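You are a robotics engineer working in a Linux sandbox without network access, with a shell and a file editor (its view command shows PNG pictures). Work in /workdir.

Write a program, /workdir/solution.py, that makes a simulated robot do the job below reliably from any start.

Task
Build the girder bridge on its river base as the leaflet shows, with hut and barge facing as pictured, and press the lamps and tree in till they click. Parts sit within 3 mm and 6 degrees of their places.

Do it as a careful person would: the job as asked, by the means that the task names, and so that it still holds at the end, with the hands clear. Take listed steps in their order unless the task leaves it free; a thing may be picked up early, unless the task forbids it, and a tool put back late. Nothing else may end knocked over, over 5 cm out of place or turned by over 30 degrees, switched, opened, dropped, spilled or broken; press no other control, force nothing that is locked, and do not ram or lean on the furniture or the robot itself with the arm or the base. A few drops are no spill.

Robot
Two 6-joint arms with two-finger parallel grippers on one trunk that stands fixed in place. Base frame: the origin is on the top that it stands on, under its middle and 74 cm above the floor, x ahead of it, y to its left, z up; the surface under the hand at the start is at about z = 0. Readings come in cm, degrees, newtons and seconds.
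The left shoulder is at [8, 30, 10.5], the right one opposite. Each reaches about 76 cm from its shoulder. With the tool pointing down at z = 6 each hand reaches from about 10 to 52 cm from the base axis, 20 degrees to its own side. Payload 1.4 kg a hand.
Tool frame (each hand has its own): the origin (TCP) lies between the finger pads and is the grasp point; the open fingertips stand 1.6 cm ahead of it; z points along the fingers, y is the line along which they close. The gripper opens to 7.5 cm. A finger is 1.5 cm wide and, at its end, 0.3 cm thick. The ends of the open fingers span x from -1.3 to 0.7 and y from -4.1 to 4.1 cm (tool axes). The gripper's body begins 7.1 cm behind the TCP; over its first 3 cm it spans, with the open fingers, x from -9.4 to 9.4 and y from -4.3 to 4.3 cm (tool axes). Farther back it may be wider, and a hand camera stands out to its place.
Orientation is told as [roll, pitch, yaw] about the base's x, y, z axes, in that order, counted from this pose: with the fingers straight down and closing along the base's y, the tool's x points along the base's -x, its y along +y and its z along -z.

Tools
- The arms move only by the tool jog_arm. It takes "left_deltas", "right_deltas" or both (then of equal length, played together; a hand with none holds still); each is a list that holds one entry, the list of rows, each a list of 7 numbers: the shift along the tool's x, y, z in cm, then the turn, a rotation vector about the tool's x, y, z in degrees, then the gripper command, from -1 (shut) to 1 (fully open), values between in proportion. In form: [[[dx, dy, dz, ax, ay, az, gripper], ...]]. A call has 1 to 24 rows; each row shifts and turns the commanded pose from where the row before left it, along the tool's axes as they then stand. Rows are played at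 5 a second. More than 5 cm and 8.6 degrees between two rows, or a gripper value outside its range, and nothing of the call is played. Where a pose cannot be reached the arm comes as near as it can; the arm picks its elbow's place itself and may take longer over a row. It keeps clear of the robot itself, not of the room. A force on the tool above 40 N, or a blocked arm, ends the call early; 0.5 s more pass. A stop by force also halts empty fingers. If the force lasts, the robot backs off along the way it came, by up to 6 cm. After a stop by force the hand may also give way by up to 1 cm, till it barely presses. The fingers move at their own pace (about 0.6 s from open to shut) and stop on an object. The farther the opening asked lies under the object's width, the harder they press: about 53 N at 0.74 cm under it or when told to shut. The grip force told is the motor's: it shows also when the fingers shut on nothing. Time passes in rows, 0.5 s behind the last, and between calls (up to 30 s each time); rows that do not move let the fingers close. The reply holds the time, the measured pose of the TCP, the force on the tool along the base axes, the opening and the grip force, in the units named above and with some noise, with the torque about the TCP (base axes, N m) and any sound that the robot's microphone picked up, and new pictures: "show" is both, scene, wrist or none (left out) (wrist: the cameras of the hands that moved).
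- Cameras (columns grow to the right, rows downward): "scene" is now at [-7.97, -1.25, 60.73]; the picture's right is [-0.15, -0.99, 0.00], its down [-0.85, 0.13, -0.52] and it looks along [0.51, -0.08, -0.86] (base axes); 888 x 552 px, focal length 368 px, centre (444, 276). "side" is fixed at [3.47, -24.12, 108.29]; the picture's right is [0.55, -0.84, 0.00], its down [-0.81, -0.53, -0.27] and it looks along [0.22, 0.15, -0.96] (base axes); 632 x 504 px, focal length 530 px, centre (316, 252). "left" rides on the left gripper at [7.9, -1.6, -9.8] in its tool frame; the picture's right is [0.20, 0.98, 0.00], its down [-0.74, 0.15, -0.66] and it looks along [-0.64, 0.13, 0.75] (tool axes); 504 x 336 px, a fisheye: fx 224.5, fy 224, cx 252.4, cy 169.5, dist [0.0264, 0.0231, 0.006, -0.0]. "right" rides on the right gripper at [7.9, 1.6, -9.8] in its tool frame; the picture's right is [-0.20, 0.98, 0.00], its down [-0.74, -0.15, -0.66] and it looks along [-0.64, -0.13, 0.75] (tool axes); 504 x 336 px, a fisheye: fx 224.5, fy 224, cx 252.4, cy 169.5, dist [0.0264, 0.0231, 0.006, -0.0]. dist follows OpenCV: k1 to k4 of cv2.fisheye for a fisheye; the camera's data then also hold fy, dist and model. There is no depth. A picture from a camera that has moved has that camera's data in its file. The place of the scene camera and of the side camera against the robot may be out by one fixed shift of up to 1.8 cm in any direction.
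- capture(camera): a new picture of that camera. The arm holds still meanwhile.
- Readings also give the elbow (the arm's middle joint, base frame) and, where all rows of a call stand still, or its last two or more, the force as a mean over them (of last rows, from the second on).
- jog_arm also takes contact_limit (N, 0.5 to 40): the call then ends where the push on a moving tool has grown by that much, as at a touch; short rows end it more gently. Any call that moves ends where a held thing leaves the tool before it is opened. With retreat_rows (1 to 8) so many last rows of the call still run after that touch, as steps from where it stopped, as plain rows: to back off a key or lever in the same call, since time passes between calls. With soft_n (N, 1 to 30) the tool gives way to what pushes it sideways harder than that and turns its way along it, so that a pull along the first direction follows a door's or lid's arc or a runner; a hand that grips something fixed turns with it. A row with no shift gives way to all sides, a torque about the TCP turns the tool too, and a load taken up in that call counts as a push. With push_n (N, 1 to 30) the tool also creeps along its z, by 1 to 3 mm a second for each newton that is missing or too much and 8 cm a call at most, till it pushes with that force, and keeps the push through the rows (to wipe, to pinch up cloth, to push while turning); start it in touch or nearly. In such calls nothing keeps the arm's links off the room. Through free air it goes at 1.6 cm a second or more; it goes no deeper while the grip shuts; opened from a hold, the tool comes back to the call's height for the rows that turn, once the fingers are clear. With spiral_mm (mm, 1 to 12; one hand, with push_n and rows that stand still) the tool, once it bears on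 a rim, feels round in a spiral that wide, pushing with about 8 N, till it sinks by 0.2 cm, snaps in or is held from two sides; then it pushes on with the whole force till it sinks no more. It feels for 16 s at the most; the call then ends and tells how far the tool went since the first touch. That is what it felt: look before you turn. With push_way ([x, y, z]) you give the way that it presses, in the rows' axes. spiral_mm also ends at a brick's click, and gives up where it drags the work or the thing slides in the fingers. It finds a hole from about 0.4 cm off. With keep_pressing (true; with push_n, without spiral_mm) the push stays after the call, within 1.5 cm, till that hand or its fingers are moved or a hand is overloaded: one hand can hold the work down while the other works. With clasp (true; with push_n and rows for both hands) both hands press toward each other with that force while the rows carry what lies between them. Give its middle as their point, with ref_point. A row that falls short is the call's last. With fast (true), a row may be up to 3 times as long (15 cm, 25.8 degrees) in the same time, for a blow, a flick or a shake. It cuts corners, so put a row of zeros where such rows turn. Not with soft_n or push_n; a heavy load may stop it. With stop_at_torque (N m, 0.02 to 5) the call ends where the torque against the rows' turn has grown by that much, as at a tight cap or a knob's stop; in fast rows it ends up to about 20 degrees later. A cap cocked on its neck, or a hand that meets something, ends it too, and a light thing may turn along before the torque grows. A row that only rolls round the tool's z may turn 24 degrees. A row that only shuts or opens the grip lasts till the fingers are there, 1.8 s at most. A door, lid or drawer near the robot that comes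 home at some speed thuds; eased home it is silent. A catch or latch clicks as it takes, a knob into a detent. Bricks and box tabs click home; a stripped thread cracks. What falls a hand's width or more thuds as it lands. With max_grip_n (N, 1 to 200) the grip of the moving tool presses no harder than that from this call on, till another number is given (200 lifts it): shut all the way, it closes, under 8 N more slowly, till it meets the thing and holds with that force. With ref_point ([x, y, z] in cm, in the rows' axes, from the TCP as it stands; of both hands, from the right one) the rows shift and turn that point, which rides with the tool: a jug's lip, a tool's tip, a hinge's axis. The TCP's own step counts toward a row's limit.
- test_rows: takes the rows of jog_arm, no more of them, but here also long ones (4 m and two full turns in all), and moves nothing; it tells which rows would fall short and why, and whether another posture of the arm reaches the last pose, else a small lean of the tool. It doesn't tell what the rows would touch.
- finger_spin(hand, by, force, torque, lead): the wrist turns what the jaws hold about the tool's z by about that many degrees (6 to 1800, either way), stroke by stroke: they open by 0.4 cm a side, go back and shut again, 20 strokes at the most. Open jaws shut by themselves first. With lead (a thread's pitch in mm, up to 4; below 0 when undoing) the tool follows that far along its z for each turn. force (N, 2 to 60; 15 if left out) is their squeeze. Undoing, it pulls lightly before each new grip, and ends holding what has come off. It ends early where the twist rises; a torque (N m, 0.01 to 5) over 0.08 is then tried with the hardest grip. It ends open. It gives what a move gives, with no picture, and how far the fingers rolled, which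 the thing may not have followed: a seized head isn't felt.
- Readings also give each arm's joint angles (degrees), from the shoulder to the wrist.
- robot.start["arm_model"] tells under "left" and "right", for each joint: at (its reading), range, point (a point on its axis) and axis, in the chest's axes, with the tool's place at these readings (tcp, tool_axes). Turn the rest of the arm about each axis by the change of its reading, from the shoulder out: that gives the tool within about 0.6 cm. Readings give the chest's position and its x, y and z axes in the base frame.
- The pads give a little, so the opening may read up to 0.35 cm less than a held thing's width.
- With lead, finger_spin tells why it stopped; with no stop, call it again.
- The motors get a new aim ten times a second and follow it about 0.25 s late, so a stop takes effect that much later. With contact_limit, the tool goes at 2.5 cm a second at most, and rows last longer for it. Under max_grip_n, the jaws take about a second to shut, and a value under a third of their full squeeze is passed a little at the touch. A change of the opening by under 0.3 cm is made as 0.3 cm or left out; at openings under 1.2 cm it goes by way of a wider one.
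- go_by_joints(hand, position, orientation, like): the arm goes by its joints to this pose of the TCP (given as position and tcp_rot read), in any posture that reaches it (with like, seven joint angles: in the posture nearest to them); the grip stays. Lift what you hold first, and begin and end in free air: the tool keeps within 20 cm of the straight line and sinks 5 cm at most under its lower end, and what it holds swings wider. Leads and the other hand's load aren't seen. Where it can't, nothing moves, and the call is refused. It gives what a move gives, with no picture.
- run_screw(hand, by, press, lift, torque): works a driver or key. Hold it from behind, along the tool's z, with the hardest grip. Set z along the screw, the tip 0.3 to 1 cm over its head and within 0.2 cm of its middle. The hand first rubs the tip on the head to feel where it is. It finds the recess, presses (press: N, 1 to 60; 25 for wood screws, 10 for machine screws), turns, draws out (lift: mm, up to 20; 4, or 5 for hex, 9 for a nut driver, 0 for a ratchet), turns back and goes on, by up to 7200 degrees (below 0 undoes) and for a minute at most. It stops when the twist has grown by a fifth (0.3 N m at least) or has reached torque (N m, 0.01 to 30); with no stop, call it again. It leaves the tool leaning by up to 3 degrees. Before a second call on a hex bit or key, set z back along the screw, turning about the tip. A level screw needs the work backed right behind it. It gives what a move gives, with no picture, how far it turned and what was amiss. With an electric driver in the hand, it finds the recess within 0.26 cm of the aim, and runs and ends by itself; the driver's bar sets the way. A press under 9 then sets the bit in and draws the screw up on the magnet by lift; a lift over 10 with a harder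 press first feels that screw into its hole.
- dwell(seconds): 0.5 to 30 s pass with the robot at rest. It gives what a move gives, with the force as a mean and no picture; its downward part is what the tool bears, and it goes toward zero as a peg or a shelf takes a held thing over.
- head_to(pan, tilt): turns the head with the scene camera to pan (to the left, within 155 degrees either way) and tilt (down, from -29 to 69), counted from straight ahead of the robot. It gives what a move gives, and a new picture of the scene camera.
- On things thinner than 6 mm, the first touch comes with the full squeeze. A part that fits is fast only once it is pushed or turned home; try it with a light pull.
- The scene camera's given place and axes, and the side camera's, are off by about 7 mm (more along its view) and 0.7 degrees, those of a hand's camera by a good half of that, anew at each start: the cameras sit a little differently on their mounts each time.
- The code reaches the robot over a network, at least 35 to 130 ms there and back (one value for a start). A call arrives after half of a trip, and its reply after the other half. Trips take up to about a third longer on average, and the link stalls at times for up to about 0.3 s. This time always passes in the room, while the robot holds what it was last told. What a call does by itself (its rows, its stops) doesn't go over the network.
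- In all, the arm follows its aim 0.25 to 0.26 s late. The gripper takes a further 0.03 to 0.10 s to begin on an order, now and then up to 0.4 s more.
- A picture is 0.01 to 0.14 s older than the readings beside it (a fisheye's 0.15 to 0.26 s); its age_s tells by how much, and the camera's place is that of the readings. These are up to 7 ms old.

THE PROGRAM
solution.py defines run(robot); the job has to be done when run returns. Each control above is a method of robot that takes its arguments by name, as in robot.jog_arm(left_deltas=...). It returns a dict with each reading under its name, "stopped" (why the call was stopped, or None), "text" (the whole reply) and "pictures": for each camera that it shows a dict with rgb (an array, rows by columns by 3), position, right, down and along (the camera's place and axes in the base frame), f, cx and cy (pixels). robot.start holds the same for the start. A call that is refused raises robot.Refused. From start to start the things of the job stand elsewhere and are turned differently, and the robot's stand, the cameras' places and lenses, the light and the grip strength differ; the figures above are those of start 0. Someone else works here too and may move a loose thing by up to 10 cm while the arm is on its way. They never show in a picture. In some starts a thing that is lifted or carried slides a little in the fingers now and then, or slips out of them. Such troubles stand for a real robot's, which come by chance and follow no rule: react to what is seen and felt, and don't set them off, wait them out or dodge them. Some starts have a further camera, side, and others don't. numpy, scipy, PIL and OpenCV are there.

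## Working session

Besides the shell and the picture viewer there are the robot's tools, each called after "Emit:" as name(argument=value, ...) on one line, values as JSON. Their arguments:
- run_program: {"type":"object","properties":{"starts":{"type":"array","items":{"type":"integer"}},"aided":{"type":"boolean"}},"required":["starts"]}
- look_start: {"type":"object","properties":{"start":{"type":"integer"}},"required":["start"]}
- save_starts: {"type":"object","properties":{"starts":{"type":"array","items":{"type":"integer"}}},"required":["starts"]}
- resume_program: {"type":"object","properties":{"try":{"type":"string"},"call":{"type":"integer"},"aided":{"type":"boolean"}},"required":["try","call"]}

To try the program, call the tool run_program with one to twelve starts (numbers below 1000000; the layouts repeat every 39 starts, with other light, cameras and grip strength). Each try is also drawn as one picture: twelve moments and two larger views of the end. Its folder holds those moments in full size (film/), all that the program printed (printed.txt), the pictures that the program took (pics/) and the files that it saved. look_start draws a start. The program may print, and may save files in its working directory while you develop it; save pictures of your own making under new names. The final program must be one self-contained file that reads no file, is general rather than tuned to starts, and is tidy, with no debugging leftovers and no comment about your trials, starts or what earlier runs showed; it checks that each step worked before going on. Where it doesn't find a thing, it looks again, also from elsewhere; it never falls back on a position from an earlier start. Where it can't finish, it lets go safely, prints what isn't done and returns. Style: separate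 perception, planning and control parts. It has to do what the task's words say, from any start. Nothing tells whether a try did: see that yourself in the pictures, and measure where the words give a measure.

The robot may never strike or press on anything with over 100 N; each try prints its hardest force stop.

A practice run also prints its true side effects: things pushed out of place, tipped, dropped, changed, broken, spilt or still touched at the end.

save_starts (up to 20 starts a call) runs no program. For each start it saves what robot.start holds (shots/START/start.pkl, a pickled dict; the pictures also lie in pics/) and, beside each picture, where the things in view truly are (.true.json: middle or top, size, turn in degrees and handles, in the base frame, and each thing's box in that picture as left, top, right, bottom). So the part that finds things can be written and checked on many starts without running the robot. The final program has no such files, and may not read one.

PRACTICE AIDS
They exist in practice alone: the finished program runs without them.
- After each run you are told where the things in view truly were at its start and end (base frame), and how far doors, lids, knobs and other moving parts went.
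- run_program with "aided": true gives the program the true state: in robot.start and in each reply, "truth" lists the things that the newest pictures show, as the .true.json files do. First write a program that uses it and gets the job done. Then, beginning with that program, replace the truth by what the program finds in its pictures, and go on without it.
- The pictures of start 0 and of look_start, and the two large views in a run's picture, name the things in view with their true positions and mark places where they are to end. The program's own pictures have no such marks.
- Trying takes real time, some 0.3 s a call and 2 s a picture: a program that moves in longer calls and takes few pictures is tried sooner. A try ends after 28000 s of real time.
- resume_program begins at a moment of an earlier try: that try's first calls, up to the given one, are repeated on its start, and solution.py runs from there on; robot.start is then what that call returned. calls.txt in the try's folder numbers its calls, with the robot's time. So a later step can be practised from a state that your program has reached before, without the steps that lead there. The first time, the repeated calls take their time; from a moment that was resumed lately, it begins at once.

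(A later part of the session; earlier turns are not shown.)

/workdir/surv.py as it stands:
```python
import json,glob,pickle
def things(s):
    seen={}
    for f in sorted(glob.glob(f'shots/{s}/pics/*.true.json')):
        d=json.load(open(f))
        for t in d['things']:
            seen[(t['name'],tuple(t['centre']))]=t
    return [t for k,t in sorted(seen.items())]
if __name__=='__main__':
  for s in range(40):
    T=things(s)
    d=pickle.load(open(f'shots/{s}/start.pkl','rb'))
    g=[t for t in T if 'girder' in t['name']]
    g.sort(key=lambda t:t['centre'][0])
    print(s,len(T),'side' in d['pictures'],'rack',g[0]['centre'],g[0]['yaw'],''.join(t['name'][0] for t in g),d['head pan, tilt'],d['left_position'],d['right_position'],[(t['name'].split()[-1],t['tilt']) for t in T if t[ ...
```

View /workdir/runs/003_start0/film.png

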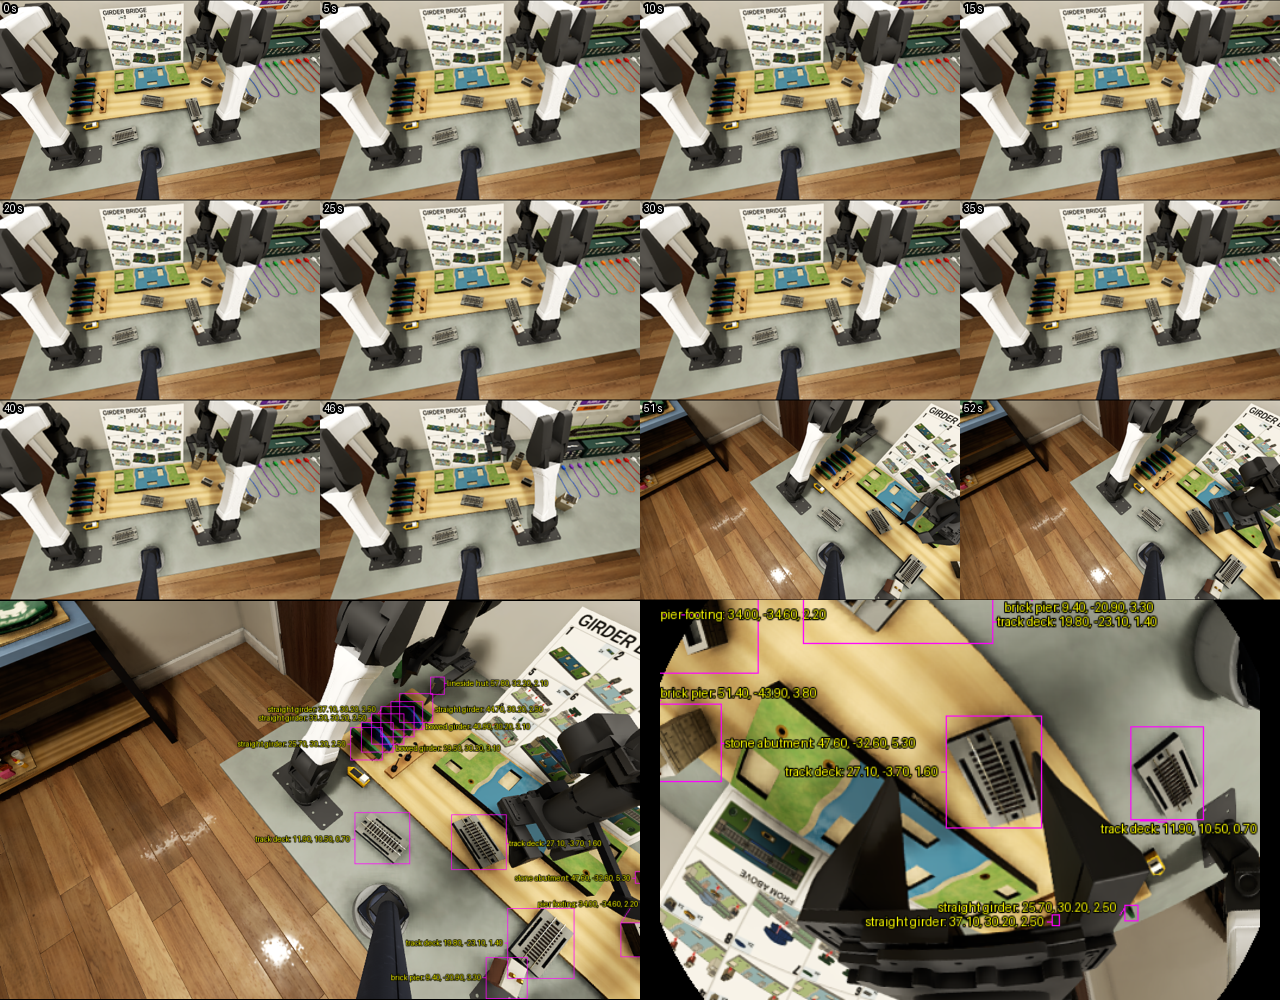

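```bash
cd /workdir; mkdir -p dev; cat > dev/kin0.py <<'E'
import numpy as np, math
from scipy.spatial.transform import Rotation as Rot
R0=np.diag([-1.,1,-1])
def rx(a): c,s=math.cos(a),math.sin(a); return np.array([[1,0,0],[0,c,-s],[0,s,c]])
def ry(a): c,s=math.cos(a),math.sin(a); return np.array([[c,0,s],[0,1,0],[-s,0,c]])
def rz(a): c,s=math.cos(a),math.sin(a); return np.array([[c,-s,0],[s,c,0],[0,0,1]])
def T(R=None,p=(0,0,0)):
    M=np.eye(4)
    if R is not None: M[:3,:3]=R
    M[:3,3]=p; return M
def inv(M): return T(M[:3,:3].T,-M[:3,:3].T@M[:3,3])
def ap(M,P): return np.asarray(P)@M[:3,:3].T+M[:3,3]
def pose(r,h): return T(Rot.from_euler('xyz',r[h+'_tcp_rot'],degrees=True).as_matrix()@R0,r[h+'_position'])
def campose(p):
    R=np.array([p['right'],p['down'],p['along']]).T; u,_,v=np.linalg.svd(R); return T(u@v,p['position'])
def joints(r,h):
    q=np.radians(np.array(r[h+'_joint angles'])[[0,1,3,4,5,6]]); q[4]-=np.pi/2
    if h=='left': q[[0,4,5]]*=-1
    return q
L1,L2,OFF,L3,L4,TX=26.4,math.hypot(24.5,6),math.atan2(6,24.5),7.4,16.63,4.4
def lim(h):
    lo=np.radians([-148,-88,2,-88,-88,-118.]);hi=np.radians([173,118,175,88,88,118.])
    if h=='left': lo[0],hi[0]=-hi[0],-lo[0]
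    return lo,hi
def fk(q,h,full=False):
    R1=rz(q[0]); b=np.array([5.98,30.01 if h=='left' else -29.99,10.5])
    s=b+R1@[2,0,0]; e=s+R1@ry(q[1])@[0,0,L1]; w=e+R1@ry(q[1]+q[2]-OFF)@[0,0,L2]
    R4=R1@ry(q[1]+q[2]+q[3]); c=w+R4@[0,0,L3]; R=R4@rx(q[4])@rz(q[5])
    M=T(R,c+R@[TX,0,L4])
    return (M,[s,e,w,c]) if full else M
def ik(M,h,margin=2):
    R=M[:3,:3]; c=M[:3,3]-R@[TX,0,L4]-[5.98,30.01 if h=='left' else -29.99,10.5]
    q1=math.atan2(c[1],c[0]); Rl=rz(-q1)@R; z=Rl[:,2]
    q5=-math.asin(np.clip(z[1],-1,1)); phi=math.atan2(z[0],z[2])%(2*np.pi)
    A=(ry(phi)@rx(q5)).T@Rl; q6=math.atan2(A[1,0],A[0,0])
    r=math.hypot(c[0],c[1])-2-L3*math.sin(phi); zz=c[2]-L3*math.cos(phi)
    k=(r*r+zz*zz-L1*L1-L2*L2)/(2*L1*L2)
    if abs(k)>0.99: return None
    e=math.acos(k); q2=math.atan2(r,zz)-math.atan2(L2*math.sin(e),L1+L2*k)
    q=np.array([q1,q2,e+OFF,phi-q2-e-OFF,q5,q6]); lo,hi=lim(h); m=np.radians(margin)
    return q if np.all(q>lo+m) and np.all(q<hi-m) else None
E
python3 -c "
import sys;sys.path.insert(0,'dev')
from kin0 import *
import pickle,cv2
np.set_printoptions(precision=3,suppress=True,linewidth=200)
ims=[]
from surv import things
for s in range(40):
    d=pickle.load(open(f'shots/{s}/start.pkl','rb'))
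    if s%4==1:
      for h in ('left','right'):
        M=pose(d,h);q=joints(d,h);p=d['pictures'][h];X=inv(M)@campose(p)
        print(s,h,fk(q,h)[:3,3]-M[:3,3],np.degrees(ik(M,h,0)-q),X[:3,3],Rot.from_matrix(X[:3,:3]).as_rotvec(degrees=True),p['f'],p['fy'],p['cx'],p['cy'],p['dist'],p['rgb'].shape)
      print(d['chest position'],d['pictures']['scene']['f'],d['pictures']['scene']['position'],d['pictures']['side']['position'])
    g=min([t['centre'] for t in things(s) if 'girder' in t['name']])
    p=d['pictures']['side'];C=inv(campose(p))
    ys,xs=np.meshgrid(np.arange(30,-90,-.25),np.arange(45,-30,-.25))
    P=ap(C,np.stack([xs+g[0],ys+g[1],xs*0+2],-1))
    ims.append(cv2.remap(p['rgb'][:,:,::-1].copy(),(P[...,0]/P[...,2]*p['f']+p['cx']).astype('f4'),(P[...,1]/P[...,2]*p['f']+p['cy']).astype('f4'),1))
    cv2.putText(ims[-1],str(s),(5,25),0,1,(0,0,255),2)
for k in range(2): cv2.imwrite(f'v/l{k}.png',np.vstack([np.hstack(ims[20*k+4*i:20*k+4*i+4]) for i in range(5)]))
"
```

```text
1 left [-0.021  0.012  0.002] [-0.006  0.05  -0.068  0.017 -0.001 -0.106] [ 7.836 -1.651 -9.838] [-34.314 -27.902  74.687] 224.5 224.0 252.4 169.5 [ 0.026  0.023  0.006 -0.   ] (336, 504, 3)
1 right [-0.052  0.002  0.019] [-0.004  0.125 -0.137  0.011  0.    -0.004] [ 7.9    1.587 -9.767] [-29.489 -36.167  96.762] 224.5 224.0 252.4 169.5 [ 0.026  0.023  0.006 -0.   ] (336, 504, 3)
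[-0.01, 0.0, 10.5] 357.3 [-8.05 -0.87 60.61] [ 39.54  14.4  112.39]
5 left [-0.023  0.017  0.013] [-0.052 -0.017  0.045 -0.043  0.008 -0.049] [ 7.848 -1.65  -9.837] [-34.397 -27.968  74.687] 224.5 224.0 252.4 169.5 [ 0.026  0.023  0.006 -0.   ] (336, 504, 3)
5 right [-0.03   0.    -0.018] [-0.     0.08  -0.158  0.077  0.001 -0.   ] [ 7.886  1.593 -9.701] [-29.626 -36.269  96.766] 224.5 224.0 252.4 169.5 [ 0.026  0.023  0.006 -0.   ] (336, 504, 3)
[-0.0, 0.0, 10.49] 372.6 [-8.68  3.71 60.81] [ 42.48  11.43 117.74]
9 left [-0.035  0.     0.025] [-0.001  0.081 -0.06  -0.022 -0.002 -0.001] [ 7.901 -1.6   -9.826] [-34.373 -27.967  74.746] 224.5 224.0 252.4 169.5 [ 0.026  0.023  0.006 -0.   ] (336, 504, 3)
9 right [-0.054  0.01  -0.011] [-0.014  0.138 -0.225  0.085  0.002 -0.014] [ 7.875  1.68  -9.739] [-29.546 -36.268  96.836] 224.5 224.0 252.4 169.5 [ 0.026  0.023  0.006 -0.   ] (336, 504, 3)
[-0.0, -0.01, 10.49] 360.0 [-8.7  -0.17 60.03] [ -6.49 -32.02 137.91]
13 left [-0.031  0.021  0.003] [-0.053  0.025 -0.023  0.021  0.038 -0.052] [ 7.827 -1.619 -9.825] [-34.34  -27.965  74.704] 224.5 224.0 252.4 169.5 [ 0.026  0.023  0.006 -0.   ] (336, 504, 3)
13 right [-0.01  -0.011 -0.008] [ 0.016  0.027 -0.058  0.03   0.001  0.016] [ 7.816  1.6   -9.758] [-29.449 -36.266  96.832] 224.5 224.0 252.4 169.5 [ 0.026  0.023  0.006 -0.   ] (336, 504, 3)
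[0.01, -0.02, 10.51] 393.1 [-7.71  2.5  61.26] [ 38.08  11.31 111.33]
17 left [-0.005  0.051 -0.04 ] [-0.088  0.021 -0.121  0.1   -0.001  0.012] [ 7.869 -1.536 -9.808] [-34.398 -27.97   74.608] 224.5 224.0 252.4 169.5 [ 0.026  0.023  0.006 -0.   ] (336, 504, 3)
17 right [-0.01   0.018  0.002] [-0.027  0.128 -0.163  0.135  0.    -0.027] [ 7.826  1.66  -9.727] [-29.653 -36.247  96.713] 224.5 224.0 252.4 169.5 [ 0.026  0.023  0.006 -0.   ] (336, 504, 3)
[0.0, 0.01, 10.51] 379.6 [-9.43  4.37 60.52] [ 39.67   8.78 117.3 ]
21 left [-0.04   0.032 -0.037] [-0.048  0.105 -0.236  0.131 -0.002 -0.048] [ 7.914 -1.539 -9.809] [-34.336 -28.057  74.689] 224.5 224.0 252.4 169.5 [ 0.026  0.023  0.006 -0.   ] (336, 504, 3)
21 right [-0.008 -0.001 -0.006] [ 0.001  0.021 -0.044  0.022  0.001  0.001] [ 7.819  1.68  -9.732] [-29.506 -36.293  96.828] 224.5 224.0 252.4 169.5 [ 0.026  0.023  0.006 -0.   ] (336, 504, 3)
[0.0, 0.03, 10.49] 405.1 [-7.94 -1.67 60.83] [  3.41 -20.68 112.97]
25 left [-0.011  0.033 -0.005] [-0.061  0.027 -0.049  0.021 -0.001  0.039] [ 7.889 -1.64  -9.822] [-34.262 -27.827  74.68 ] 224.5 224.0 252.4 169.5 [ 0.026  0.023  0.006 -0.   ] (336, 504, 3)
25 right [-0.061  0.02  -0.007] [-0.041  0.052 -0.109 -0.044  0.003  0.059] [ 7.898  1.619 -9.753] [-29.432 -36.139  96.763] 224.5 224.0 252.4 169.5 [ 0.026  0.023  0.006 -0.   ] (336, 504, 3)
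[0.0, 0.02, 10.51] 423.5 [-7.76 -1.33 60.93] [ 32.68 -36.58 148.45]
29 left [-0.006 -0.004  0.005] [-0.004  0.014 -0.008 -0.007  0.    -0.002] [ 7.895 -1.701 -9.814] [-34.425 -28.012  74.628] 224.5 224.0 252.4 169.5 [ 0.026  0.023  0.006 -0.   ] (336, 504, 3)
29 right [-0.024  0.018 -0.003] [-0.039  0.06  -0.094  0.032 -0.001  0.061] [ 7.91   1.62  -9.711] [-29.579 -36.224  96.798] 224.5 224.0 252.4 169.5 [ 0.026  0.023  0.006 -0.   ] (336, 504, 3)
[-0.01, 0.0, 10.51] 334.1 [-8.06  1.62 60.72] [ 46.09   9.01 116.68]
33 left [-0.012  0.012 -0.017] [-0.075 -0.062  0.03  -0.026 -0.068 -0.071] [ 7.808 -1.66  -9.797] [-34.418 -27.98   74.74 ] 224.5 224.0 252.4 169.5 [ 0.026  0.023  0.006 -0.   ] (336, 504, 3)
33 right [-0.021  0.037  0.037] [-0.056  0.04   0.025 -0.067 -0.002 -0.056] [ 7.935  1.591 -9.703] [-29.484 -36.238  96.948] 224.5 224.0 252.4 169.5 [ 0.026  0.023  0.006 -0.   ] (336, 504, 3)
[0.0, 0.0, 10.51] 426.6 [-8.26  3.09 60.93] [  1.91  27.01 115.5 ]
37 left [-0.027  0.014 -0.001] [-0.033  0.066 -0.098  0.031 -0.002  0.067] [ 7.902 -1.677 -9.793] [-34.256 -27.764  74.771] 224.5 224.0 252.4 169.5 [ 0.026  0.023  0.006 -0.   ] (336, 504, 3)
37 right [-0.031  0.017 -0.011] [-0.025  0.074 -0.131  0.056  0.003 -0.025] [ 7.928  1.656 -9.73 ] [-29.33  -36.182  96.817] 224.5 224.0 252.4 169.5 [ 0.026  0.023  0.006 -0.   ] (336, 504, 3)
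[-0.01, -0.01, 10.5] 342.0 [-8.43 -0.56 60.26] [ 41.05 -19.32 115.06]
```

View /workdir/v/l0.png

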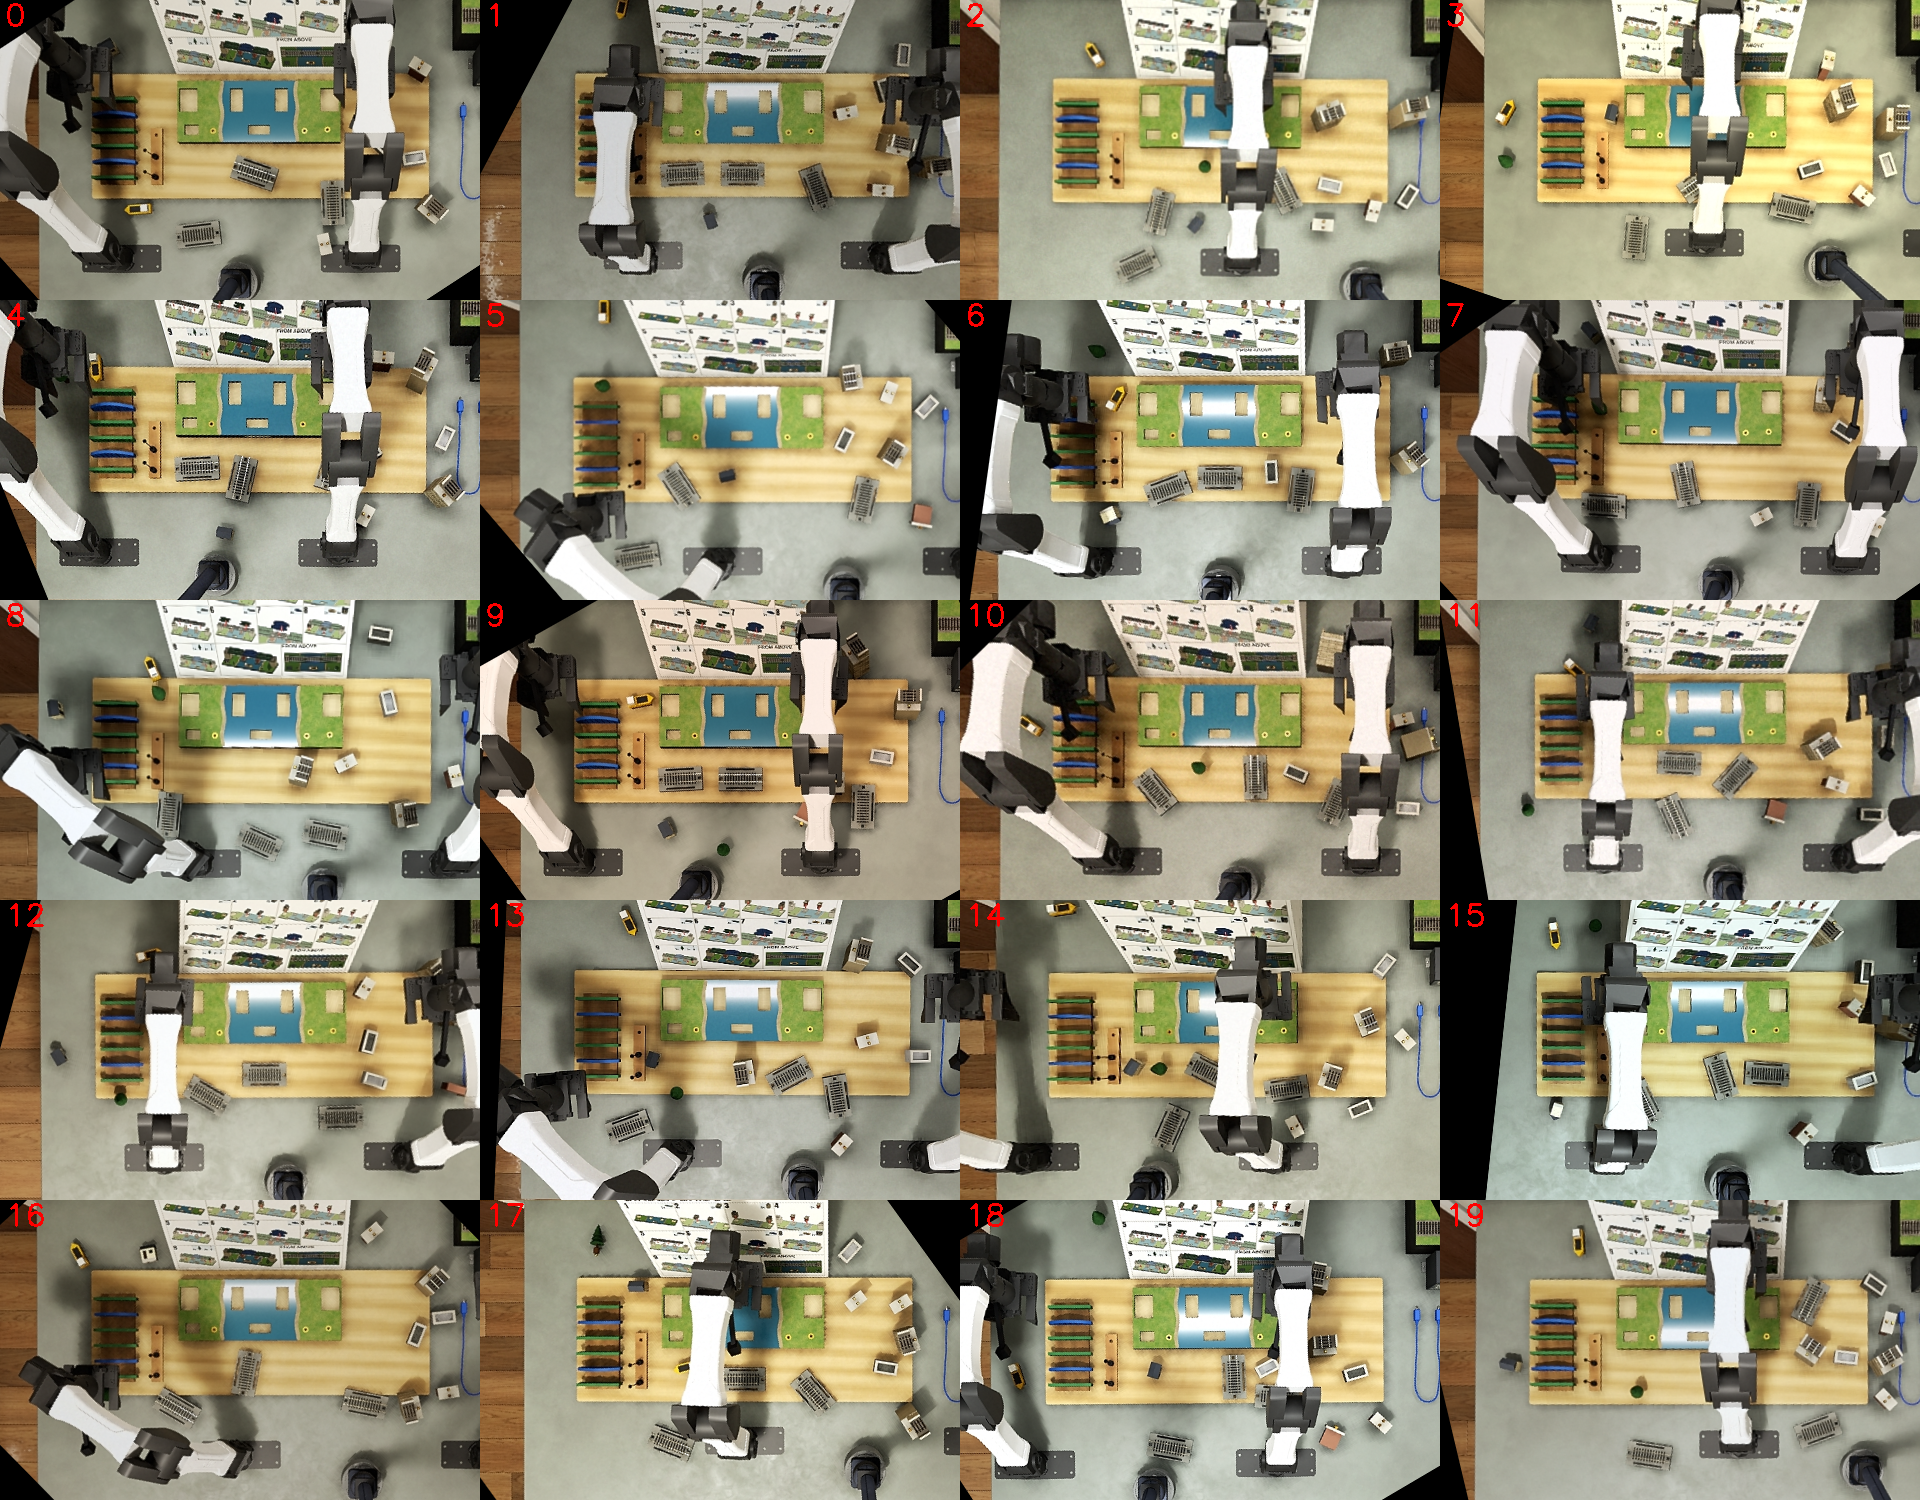

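```bash
cd /workdir; sed -i "s#f'shots/#f'/workdir/shots/#" surv.py; python3 dev/mock0.py 1 | tail -5;  python3 dev/mock0.py 5 | tail -5
```

```text
right 9 rows 2.4 0.0 err [ 0.05 -0.   -0.02] [ 0.1  0.   0.  -0.1  0.1  0.1] [-0.2, 0.5, -0.3]
right 2 rows 1.0 0.0 err [0. 0. 0.] [ 0. -0.  0. -0. -0. -0.] [-0.2, 0.5, -0.3]
left 2 rows 1.0 0.0 err [ 0. -0.  0.] [ 0. -0.  0. -0.  0.  0.] [0.1, 0.3, 1.0]
wall 1798075944.600267 22.5768723487854
2 6.800000000000001
right 9 rows 2.4 0.0 err [ 0.03 -0.    0.02] [ 0.1  0.  -0.1  0.   0.   0.1] [0.8, -0.3, 0.6]
right 2 rows 1.0 0.0 err [0. 0. 0.] [ 0. -0. -0.  0.  0.  0.] [0.8, -0.3, 0.6]
left 2 rows 1.0 0.0 err [0. 0. 0.] [ 0. -0.  0. -0.  0. -0.] [0.9, 0.0, 0.6]
wall 1798075967.7308848 22.763420581817627
2 6.6000000000000005
```

```bash
cd /workdir; sed -i 's/s+.3\*(e-s),e,5,5/s+.6*(e-s),e,3,5/' dev/ex0.py; sed -i 's/tries=4000/tries=2500/; s/len(out)>150/len(out)>70/' dev/ex0.py; cat dev/kin0.py dev/ex0.py dev/run1.py > solution.py; python3 dev/mock0.py 1 > /tmp/a1 &  python3 dev/mock0.py 5 > /tmp/a5; wait; tail -n 4 /tmp/a1 /tmp/a5; grep -c 'no path' /tmp/a1 /tmp/a5
```

```text
==> /tmp/a1 <==
left 10 rows 2.6 0.0 err [-0. -0.  0.] [-0. -0.  0.  0. -0. -0.] [0.1, 0.3, 1.0]
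left 6 rows 1.8 0.0 err [0. 0. 0.] [-0. -0. -0.  0. -0. -0.] [0.1, 0.3, 1.0]
left 8 rows 2.2 0.0 err [0. 0. 0.] [-0.  0. -0.  0. -0.  0.] [0.1, 0.3, 1.0]
left 6 rows 1.8 0.0 err [-0. -0. -0.] [-0. -0.  0. -0.  0.  0.] [0.1, 0.3, 1.0]

==> /tmp/a5 <==
right 14 rows 3.4 0.0 err [-0. -0.  0.] [-0.  0. -0.  0.  0. -0.] [0.8, -0.3, 0.6]
right 15 rows 3.6 0.0 err [-0.  0. -0.] [ 0.  0.  0. -0.  0. -0.] [0.8, -0.3, 0.6]
right 4 rows 1.4 0.0 err [ 0.  0. -0.] [-0.  0. -0.  0.  0. -0.] [0.8, -0.3, 0.6]
right 5 rows 1.6 0.0 err [ 0. -0. -0.] [ 0. -0.  0. -0.  0. -0.] [0.8, -0.3, 0.6]
/tmp/a1:0
/tmp/a5:0
AttributeError: 'NoneType' object has no attribute 'degrees'

The above exception was the direct cause of the following exception:

Traceback (most recent call last):
  File "/workdir/dev/mock0.py", line 22, in <module>
    m=M(int(sys.argv[1]));run(m);print(m.n,m.r['time_s'])
                          ~~~^^^
  File "/workdir/solution.py", line 144, in run
    tour(b,h,V);b.goq(h,P[h]);b.save()
                ~~~~~^^^^^^^^
  File "/workdir/solution.py", line 92, in goq
    t=time.time();t0=s.r['time_s'];ok=s.rows(h,Ms,fast=True)
                                      ~~~~~~^^^^^^^^^^^^^^^^
  File "/workdir/solution.py", line 82, in rows
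    s.r=s.robot.jog_arm(**{h+'_deltas':[rows[i:i+24]]},**k)
        ~~~~~~~~~~~~~~~^^^^^^^^^^^^^^^^^^^^^^^^^^^^^^^^^^^^
  File "/workdir/dev/mock0.py", line 16, in jog_arm
    q=np.degrees(q);s.r[h+'_joint angles']=[q[0],q[1],0,q[2],q[3],q[4]+90,q[5]];s.r[h+'_position']=X[:3,3];s.r[h+'_tcp_rot']=Rot.from_matrix(X[:3,:3]@R0).as_euler('xyz',degrees=True)
TypeError: loop of ufunc does not support argument 0 of type NoneType which has no callable degrees method
Traceback (most recent call last):
  File "/workdir/dev/mock0.py", line 22, in <module>
    m=M(int(sys.argv[1]));run(m);print(m.n,m.r['time_s'])
                          ~~~^^^
  File "/workdir/solution.py", line 144, in run
    tour(b,h,V);b.goq(h,P[h]);b.save()
    ~~~~^^^^^^^
  File "/workdir/solution.py", line 126, in tour
    if b.goq(h,q): b.shot(h,tag)
       ~~~~~^^^^^
  File "/workdir/solution.py", line 92, in goq
    t=time.time();t0=s.r['time_s'];ok=s.rows(h,Ms,fast=True)
                                      ~~~~~~^^^^^^^^^^^^^^^^
  File "/workdir/solution.py", line 82, in rows
    s.r=s.robot.jog_arm(**{h+'_deltas':[rows[i:i+24]]},**k)
        ~~~~~~~~~~~~~~~^^^^^^^^^^^^^^^^^^^^^^^^^^^^^^^^^^^^
  File "/workdir/dev/mock0.py", line 15, in jog_arm
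    if h=='left': q[[0,4,5]]*=-1
                  ~^^^^^^^^^
TypeError: 'NoneType' object is not subscriptable
```

Emit:
run_program(starts=[1,5], aided=true)

```text
start 1: the program ran to its end; ended at 182 s after 138 calls; force stops 0; side effects: none; picture: runs/004_start1/film.png
truly, at the start (base frame, cm): stone abutment middle [28.8, -41.2, 4.4], turned -172.0 degrees; pier footing middle [47.7, -30.0, 2.2], turned 107.0 degrees; brick pier middle [42.0, -19.8, 3.8], turned -168.0 degrees; stone abutment middle [34.2, -31.5, 5.3], turned 167.0 degrees; pier footing middle [56.4, -34.9, 1.3], turned 85.0 degrees; brick pier middle [23.3, -28.4, 3.8], turned -4.0 degrees; track deck middle [26.7, 20.0, 1.6], turned -87.0 degrees; straight girder middle [25.7, 40.2, 2.5], turned -90.0 degrees; straight girder middle [37.1, 40.2, 2.5], turned -90.0 degrees; track deck middle [26.7, 5.0, 1.6], turned -90.0 degrees; bowed girder middle [29.5, 40.2, 3.1], turned -90.0 degrees; bowed girder middle [40.9, 40.2, 3.1], turned -90.0 degrees; track deck middle [23.4, -13.6, 1.6], turned -160.0 degrees; straight girder middle [33.3, 40.2, 2.5], turned -90.0 degrees; straight girder middle [44.7, 40.2, 2.5], turned -90.0 degrees; lineside hut middle [15.5, 13.0, 2.1], turned -161.0 degrees
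truly, at the end (base frame, cm): stone abutment middle [28.8, -41.2, 4.4], turned -172.0 degrees; pier footing middle [47.7, -30.0, 2.2], turned 107.0 degrees; brick pier middle [42.0, -19.8, 3.8], turned -168.0 degrees; stone abutment middle [34.2, -31.5, 5.3], turned 167.0 degrees; pier footing middle [56.4, -34.9, 1.3], turned 85.0 degrees; brick pier middle [23.3, -28.4, 3.8], turned -4.0 degrees; track deck middle [26.7, 20.0, 1.6], turned -87.0 degrees; straight girder middle [25.7, 40.2, 2.5], turned -90.0 degrees; straight girder middle [37.1, 40.2, 2.5], turned -90.0 degrees; track deck middle [26.7, 5.0, 1.6], turned -90.0 degrees; bowed girder middle [29.5, 40.2, 3.1], turned -90.0 degrees; bowed girder middle [40.9, 40.2, 3.1], turned -90.0 degrees; track deck middle [23.4, -13.6, 1.6], turned -160.0 degrees; straight girder middle [33.3, 40.2, 2.5], turned -90.0 degrees; straight girder middle [44.7, 40.2, 2.5], turned -90.0 degrees; lineside hut middle [15.5, 13.0, 2.1], turned -161.0 degrees
1 -0.1  0.  -0.1] [-1.1, 2.1, 0.8]
left 14 rows 3.5 2.6 err [ 0.15 -0.07  0.12] [ 0.3 -0.2 -0.1  0.   0.1  0.1] [-0.2, 0.1, 1.2]
left 10 rows 2.7 2.2 err [-0.12 -0.07  0.03] [-0.4 -0.  -0.1  0.1  0.1 -0.4] [0.0, -0.2, 1.0]
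left 6 rows 1.8 1.5 err [ 0.03 -0.   -0.08] [-0.   0.   0.2 -0.2 -0.   0.4] [-1.5, 3.5, 1.3]
left 6 rows 1.9 1.6 err [0.36 0.01 0.21] [ 0.2  0.4 -1.   0.5 -0.4 -0.2] [-3.2, 4.2, -1.5]
left 4 rows 1.4 1.3 err [-0.04 -0.02 -0.12] [-0.1 -0.2  0.7 -0.6 -0.1 -0.1] [-4.5, 3.2, -1.3]
left 4 rows 1.4 1.2 err [-0.15 -0.   -0.07] [ 0.  -0.  -0.2  0.7  0.7  0.2] [1.2, -2.2, 1.2]
left 14 rows 3.5 2.5 err [0.04 0.06 0.17] [-0.  -0.1  0.2 -0.5 -0.2  0.1] [-1.3, -0.7, 1.9]
left 18 rows 4.7 4.0 err [ 0.01 -0.11 -0.09] [-0.1  0.  -0.   0.1  0.   0. ] [-0.9, 0.7, 1.8]
left 14 rows 3.5 3.0 err [ 0.02 -0.   -0.01] [ 0.  -0.5  1.  -0.7 -0.1 -0.1] [5.3, 1.3, 1.2]
left 16 rows 3.9 3.7 err [-0.03  0.11  0.03] [ 0.1 -0.1  0.1 -0.   0.   0.2] [2.9, 0.3, 1.6]
left 17 rows 4.1 3.5 err [ 0.1   0.02 -0.01] [-0.   0.5 -0.8  0.5  0.   0. ] [-7.2, -2.8, -2.2]
left 19 rows 4.5 3.8 err [0.11 0.02 0.09] [ 0.1  0.3 -0.6  0.4  0.1 -0.2] [-3.0, 1.5, -0.9]
left 10 rows 2.6 2.3 err [ 0.02  0.03 -0.04] [-0.1 -0.2  0.2 -0.1 -0.4 -0.2] [0.2, 0.8, 1.7]
left 7 rows 2.1 1.5 err [-0.07  0.03 -0.11] [ 0.1 -0.3  0.4 -0.5  0.3  0.4] [-0.3, 1.3, 1.9]
left 6 rows 1.8 1.5 err [ 0.08 -0.1  -0.19] [ 0.   0.3 -0.2 -0.   0.1  0.1] [0.9, -1.6, 1.5]
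left 6 rows 1.9 1.5 err [ 0.09 -0.01 -0.1 ] [-0.1  0.2  0.1 -0.2 -0.2 -0.3] [0.0, -0.1, -0.6]
left 3 rows 1.3 1.0 err [-0.01 -0.08 -0.  ] [-0.1  0.2 -0.3  0.4 -0.  -0.1] [3.1, -2.9, 0.6]
left 3 rows 1.2 1.1 err [0.01 0.14 0.09] [-0.1 -0.4  0.1  0.1 -0.6 -0.2] [1.3, -1.1, 1.0]
left 11 rows 2.9 2.4 err [-0.06  0.06  0.1 ] [-0.1 -0.4  0.1  0.2  0.1  0.2] [0.3, 0.9, -0.2]
left 11 rows 2.9 2.1 err [ 0.03  0.01 -0.05] [ 0.1 -0.2  0.1 -0.4  0.3  0.6] [-0.8, 0.1, 2.2]
left 9 rows 2.5 1.7 err [0.1  0.02 0.06] [ 0.  -0.1 -0.   0.  -0.3 -0. ] [-1.4, 1.2, 0.3]
left 6 rows 1.9 1.7 err [-0.01  0.02 -0.15] [ 0.1  0.2  0.1  0.1  0.1 -0.1] [-4.1, 4.2, -1.5]
left 17 rows 4.1 3.6 err [ 0.05 -0.16 -0.1 ] [-0.2 -0.1  0.4 -0.2  0.3 -0.2] [-0.1, -0.3, 1.8]
left 4 rows 1.5 1.4 err [-0.12  0.05 -0.19] [ 0.6  0.1  0.4 -0.4  0.3  0.8] [0.2, 0.8, -0.9]
left 7 rows 2.0 1.5 err [ 0.12 -0.02  0.05] [-0.3 -0.  -0.1 -0.1  0.1 -0.6] [0.2, -0.1, -0.4]
left 12 rows 3.1 2.4 err [ 0.05  0.12 -0.02] [ 0.   0.3 -0.3  0.  -0.  -0.2] [0.3, 0.3, -1.9]
wall 1798076296.941552 257.48983812332153

start 5: the program ran to its end; ended at 175 s after 132 calls; force stops 0; side effects: none; picture: runs/004_start5/film.png
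truly, at the start (base frame, cm): stone abutment middle [51.4, -1.5, 5.3], turned -81.0 degrees; pier footing middle [36.5, -0.1, 2.2], turned 64.0 degrees; brick pier middle [17.4, -19.4, 1.2], turned -10.0 degrees; stone abutment middle [33.5, -11.5, 5.3], turned -122.0 degrees; pier footing middle [44.6, -20.4, 1.3], turned 47.0 degrees; brick pier middle [48.0, -10.5, 3.8], turned -111.0 degrees; track deck middle [7.1, 51.2, 0.7], turned 99.0 degrees; straight girder middle [25.7, 60.2, 2.5], turned -90.0 degrees; straight girder middle [37.1, 60.2, 2.5], turned -90.0 degrees; track deck middle [24.9, 40.6, 1.6], turned 33.0 degrees; bowed girder middle [29.5, 60.2, 3.1], turned -90.0 degrees; bowed girder middle [40.9, 60.2, 3.1], turned -90.0 degrees; track deck middle [21.7, -5.0, 1.6], turned 168.0 degrees; straight girder middle [33.3, 60.2, 2.5], turned -90.0 degrees; straight girder middle [44.7, 60.2, 2.5], turned -90.0 degrees; lineside hut middle [27.9, 28.3, 3.0], turned 103.0 degrees
truly, at the end (base frame, cm): stone abutment middle [51.4, -1.5, 5.3], turned -81.0 degrees; pier footing middle [36.5, -0.1, 2.2], turned 64.0 degrees; brick pier middle [17.4, -19.4, 1.2], turned -10.0 degrees; stone abutment middle [33.5, -11.5, 5.3], turned -122.0 degrees; pier footing middle [44.6, -20.4, 1.3], turned 47.0 degrees; brick pier middle [48.0, -10.5, 3.8], turned -111.0 degrees; track deck middle [7.1, 51.2, 0.7], turned 99.0 degrees; straight girder middle [25.7, 60.2, 2.5], turned -90.0 degrees; straight girder middle [37.1, 60.2, 2.5], turned -90.0 degrees; track deck middle [24.9, 40.6, 1.6], turned 33.0 degrees; bowed girder middle [29.5, 60.2, 3.1], turned -90.0 degrees; bowed girder middle [40.9, 60.2, 3.1], turned -90.0 degrees; track deck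 middle [21.7, -5.0, 1.6], turned 168.0 degrees; straight girder middle [33.3, 60.2, 2.5], turned -90.0 degrees; straight girder middle [44.7, 60.2, 2.5], turned -90.0 degrees; lineside hut middle [27.9, 28.3, 3.0], turned 103.0 degrees
.0, 1.1, 0.8]
left 8 rows 2.4 1.9 err [-0.02  0.12  0.02] [ 0.1  0.  -0.1  0.3 -0.1  0.2] [-0.3, -0.1, 0.7]
left 12 rows 3.1 2.6 err [-0.08 -0.07  0.01] [-0.2 -0.5  0.6 -0.6 -0.4 -0.5] [0.1, 1.1, 1.8]
left 6 rows 1.9 2.0 err [0.26 0.2  0.07] [ 0.4  1.2 -0.5 -0.2  0.1  1.2] [0.1, 0.2, 1.2]
left 6 rows 1.9 1.7 err [-0.21 -0.19 -0.14] [ 0.  -0.5  1.2 -0.5  0.4 -0.2] [-4.5, -1.8, -1.7]
left 15 rows 3.8 2.8 err [ 0.18 -0.02 -0.07] [-0.2  0.5 -0.6  0.4 -0.  -0. ] [-1.1, -0.4, 1.2]
left 9 rows 2.5 2.2 err [-0.12  0.06  0.05] [-0.  -0.5  0.5 -0.3 -0.3  0.2] [1.4, 0.5, 1.3]
left 7 rows 2.3 2.0 err [ 0.02  0.08 -0.18] [-0.   0.3 -0.  -0.1 -0.3  0.1] [3.7, 2.4, 0.6]
left 11 rows 3.0 2.4 err [-0.02 -0.05  0.06] [ 0.  -0.  -0.1  0.4  0.2 -0.3] [-0.1, 0.2, 1.9]
left 5 rows 1.7 1.6 err [ 0.05  0.08 -0.05] [ 0.2 -0.3  0.5 -0.8  0.4  0.1] [-4.6, -3.9, -1.9]
left 9 rows 2.5 1.8 err [-0.12 -0.12  0.07] [-0.  -0.  -0.1  0.4 -0.4  0.1] [-1.2, -2.7, 1.0]
left 3 rows 1.3 1.3 err [ 0.09  0.11 -0.07] [-0.1  0.   0.2 -0.4 -0.  -0.4] [-1.3, -3.9, -0.7]
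left 12 rows 3.1 2.7 err [-0.09 -0.04  0.2 ] [ 0.1 -0.3 -0.1  0.3  0.2  0.3] [-0.1, 0.2, 1.9]
left 16 rows 4.1 3.8 err [ 0.05 -0.09 -0.15] [-0.1  0.1  0.2 -0.1 -0.1 -0.2] [-2.7, -4.2, -1.2]
left 15 rows 3.8 2.8 err [-0.1   0.09  0.07] [ 0.4 -0.2  0.1  0.1  0.   0.5] [-2.9, -1.7, -0.3]
left 11 rows 2.9 2.4 err [ 0.11 -0.   -0.13] [ 0.1  0.4 -0.2 -0.1  0.1  0.1] [-0.8, -0.3, 0.7]
left 13 rows 3.4 2.9 err [ 0.03 -0.09 -0.04] [-0.2  0.   0.1 -0.2 -0.1 -0.1] [-2.2, 1.0, -0.5]
left 7 rows 2.3 1.9 err [-0.06  0.1   0.24] [ 0.1 -0.4 -0.   0.4 -0.1 -0.2] [0.2, -1.0, 2.3]
left 4 rows 1.4 1.4 err [ 0.05 -0.04 -0.3 ] [ 0.2  0.4 -0.2 -0.   0.4  0.3] [-2.7, 1.9, -1.1]
left 5 rows 1.7 1.4 err [ 0.1  -0.09 -0.1 ] [-0.   0.1  0.3 -0.9  0.1  0.3] [2.9, -3.3, -0.6]
left 11 rows 3.0 2.4 err [-0.23 -0.03  0.07] [ 0.1 -0.   0.   0.8 -0.1 -0.7] [-3.7, 1.1, -1.6]
left 8 rows 2.3 1.7 err [ 0.11 -0.02  0.09] [ 0.   0.1 -0.5  0.2 -0.1  0.4] [-4.3, -0.1, -1.6]
left 16 rows 4.0 3.4 err [-0.17 -0.17 -0.02] [ 0.5 -0.4  0.6 -0.1  0.2  0.4] [-0.5, 1.0, 1.6]
left 6 rows 1.9 1.6 err [ 0.01 -0.09  0.17] [ 0.   0.1 -0.6  0.8 -0.  -0.1] [0.1, 0.7, -0.4]
left 15 rows 4.0 3.5 err [ 0.02 -0.04 -0.05] [-0.1  0.   0.  -0.  -0.1  0.2] [0.3, -2.3, 2.2]
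left 18 rows 4.3 3.7 err [-0.13  0.04 -0.23] [-0.2 -0.3  0.9 -0.6 -0.2 -0.1] [1.6, -2.4, 0.3]
left 13 rows 3.3 2.6 err [ 0.34 -0.    0.14] [-1.1  0.2 -0.5  0.2 -1.2 -0.6] [0.7, 2.9, 2.8]
wall 1798076289.0974305 247.46148657798767
```

```bash
cd /workdir; grep wall runs/*/printed.txt; head -20 /tmp/load2.txt; ls runs/*
```

```text
runs/004_start1/printed.txt:wall 1798076039.4517145
runs/004_start1/printed.txt:wall 1798076296.941552 257.48983812332153
runs/004_start5/printed.txt:wall 1798076041.6359453
runs/004_start5/printed.txt:wall 1798076289.0974305 247.46148657798767
01:33:32
cpu  12164 0 946 170319 112 0 34 149 0 0
01:33:52
cpu  12174 0 959 174293 112 0 35 154 0 0
01:34:12
cpu  13080 0 995 177328 114 0 38 173 0 0
01:34:32
cpu  13208 0 1012 181172 114 0 40 183 0 0
01:34:52
cpu  13315 0 1042 184988 114 0 43 231 0 0
01:35:12
cpu  13450 0 1071 188785 115 0 44 272 0 0
01:35:32
cpu  13562 0 1104 192590 115 0 47 321 0 0
01:35:52
cpu  14115 0 1136 195963 116 0 50 362 0 0
01:36:12
cpu  15010 0 1158 199005 116 0 52 405 0 0
01:36:32
cpu  15142 0 1183 202826 116 0 52 428 0 0
runs/003_start0:
calls.txt
film
film.png
pics
printed.txt
solution.py

runs/004_start1:
calls.txt
film
film.png
log.pkl
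pics
printed.txt
solution.py

runs/004_start5:
calls.txt
film
film.png
log.pkl
pics
printed.txt
solution.py
```

```bash
cd /workdir; cat > dev/sheet.py <<'E'
import sys,pickle,cv2,numpy as np
def sheet(ims,path,cols=4):
    ims=list(ims)
    while len(ims)%cols: ims.append(np.zeros_like(ims[0]))
    cv2.imwrite(path,np.vstack([np.hstack(ims[i:i+cols]) for i in range(0,len(ims),cols)]))
def lab(im,t):
    im=np.ascontiguousarray(im);cv2.putText(im,t,(4,16),0,.55,(0,0,0),3);cv2.putText(im,t,(4,16),0,.55,(0,255,255),1);return im
if __name__=='__main__':
    ims=[]
    for run in sys.argv[1].split(','):
        L=pickle.load(open(f'/workdir/runs/{run}/log.pkl','rb'))
        for i,e in enumerate(L):
            if any(t in e['tag'] for t in sys.argv[2].split(',')): ims.append(lab(e['pic']['rgb'][:,:,::-1],f"{run} {i} {e['tag']}"))
    sheet(ims,'/workdir/v/a.png')
E
python3 dev/sheet.py 004_start1,004_start5 abut,brick
```

```text
(no output)
```

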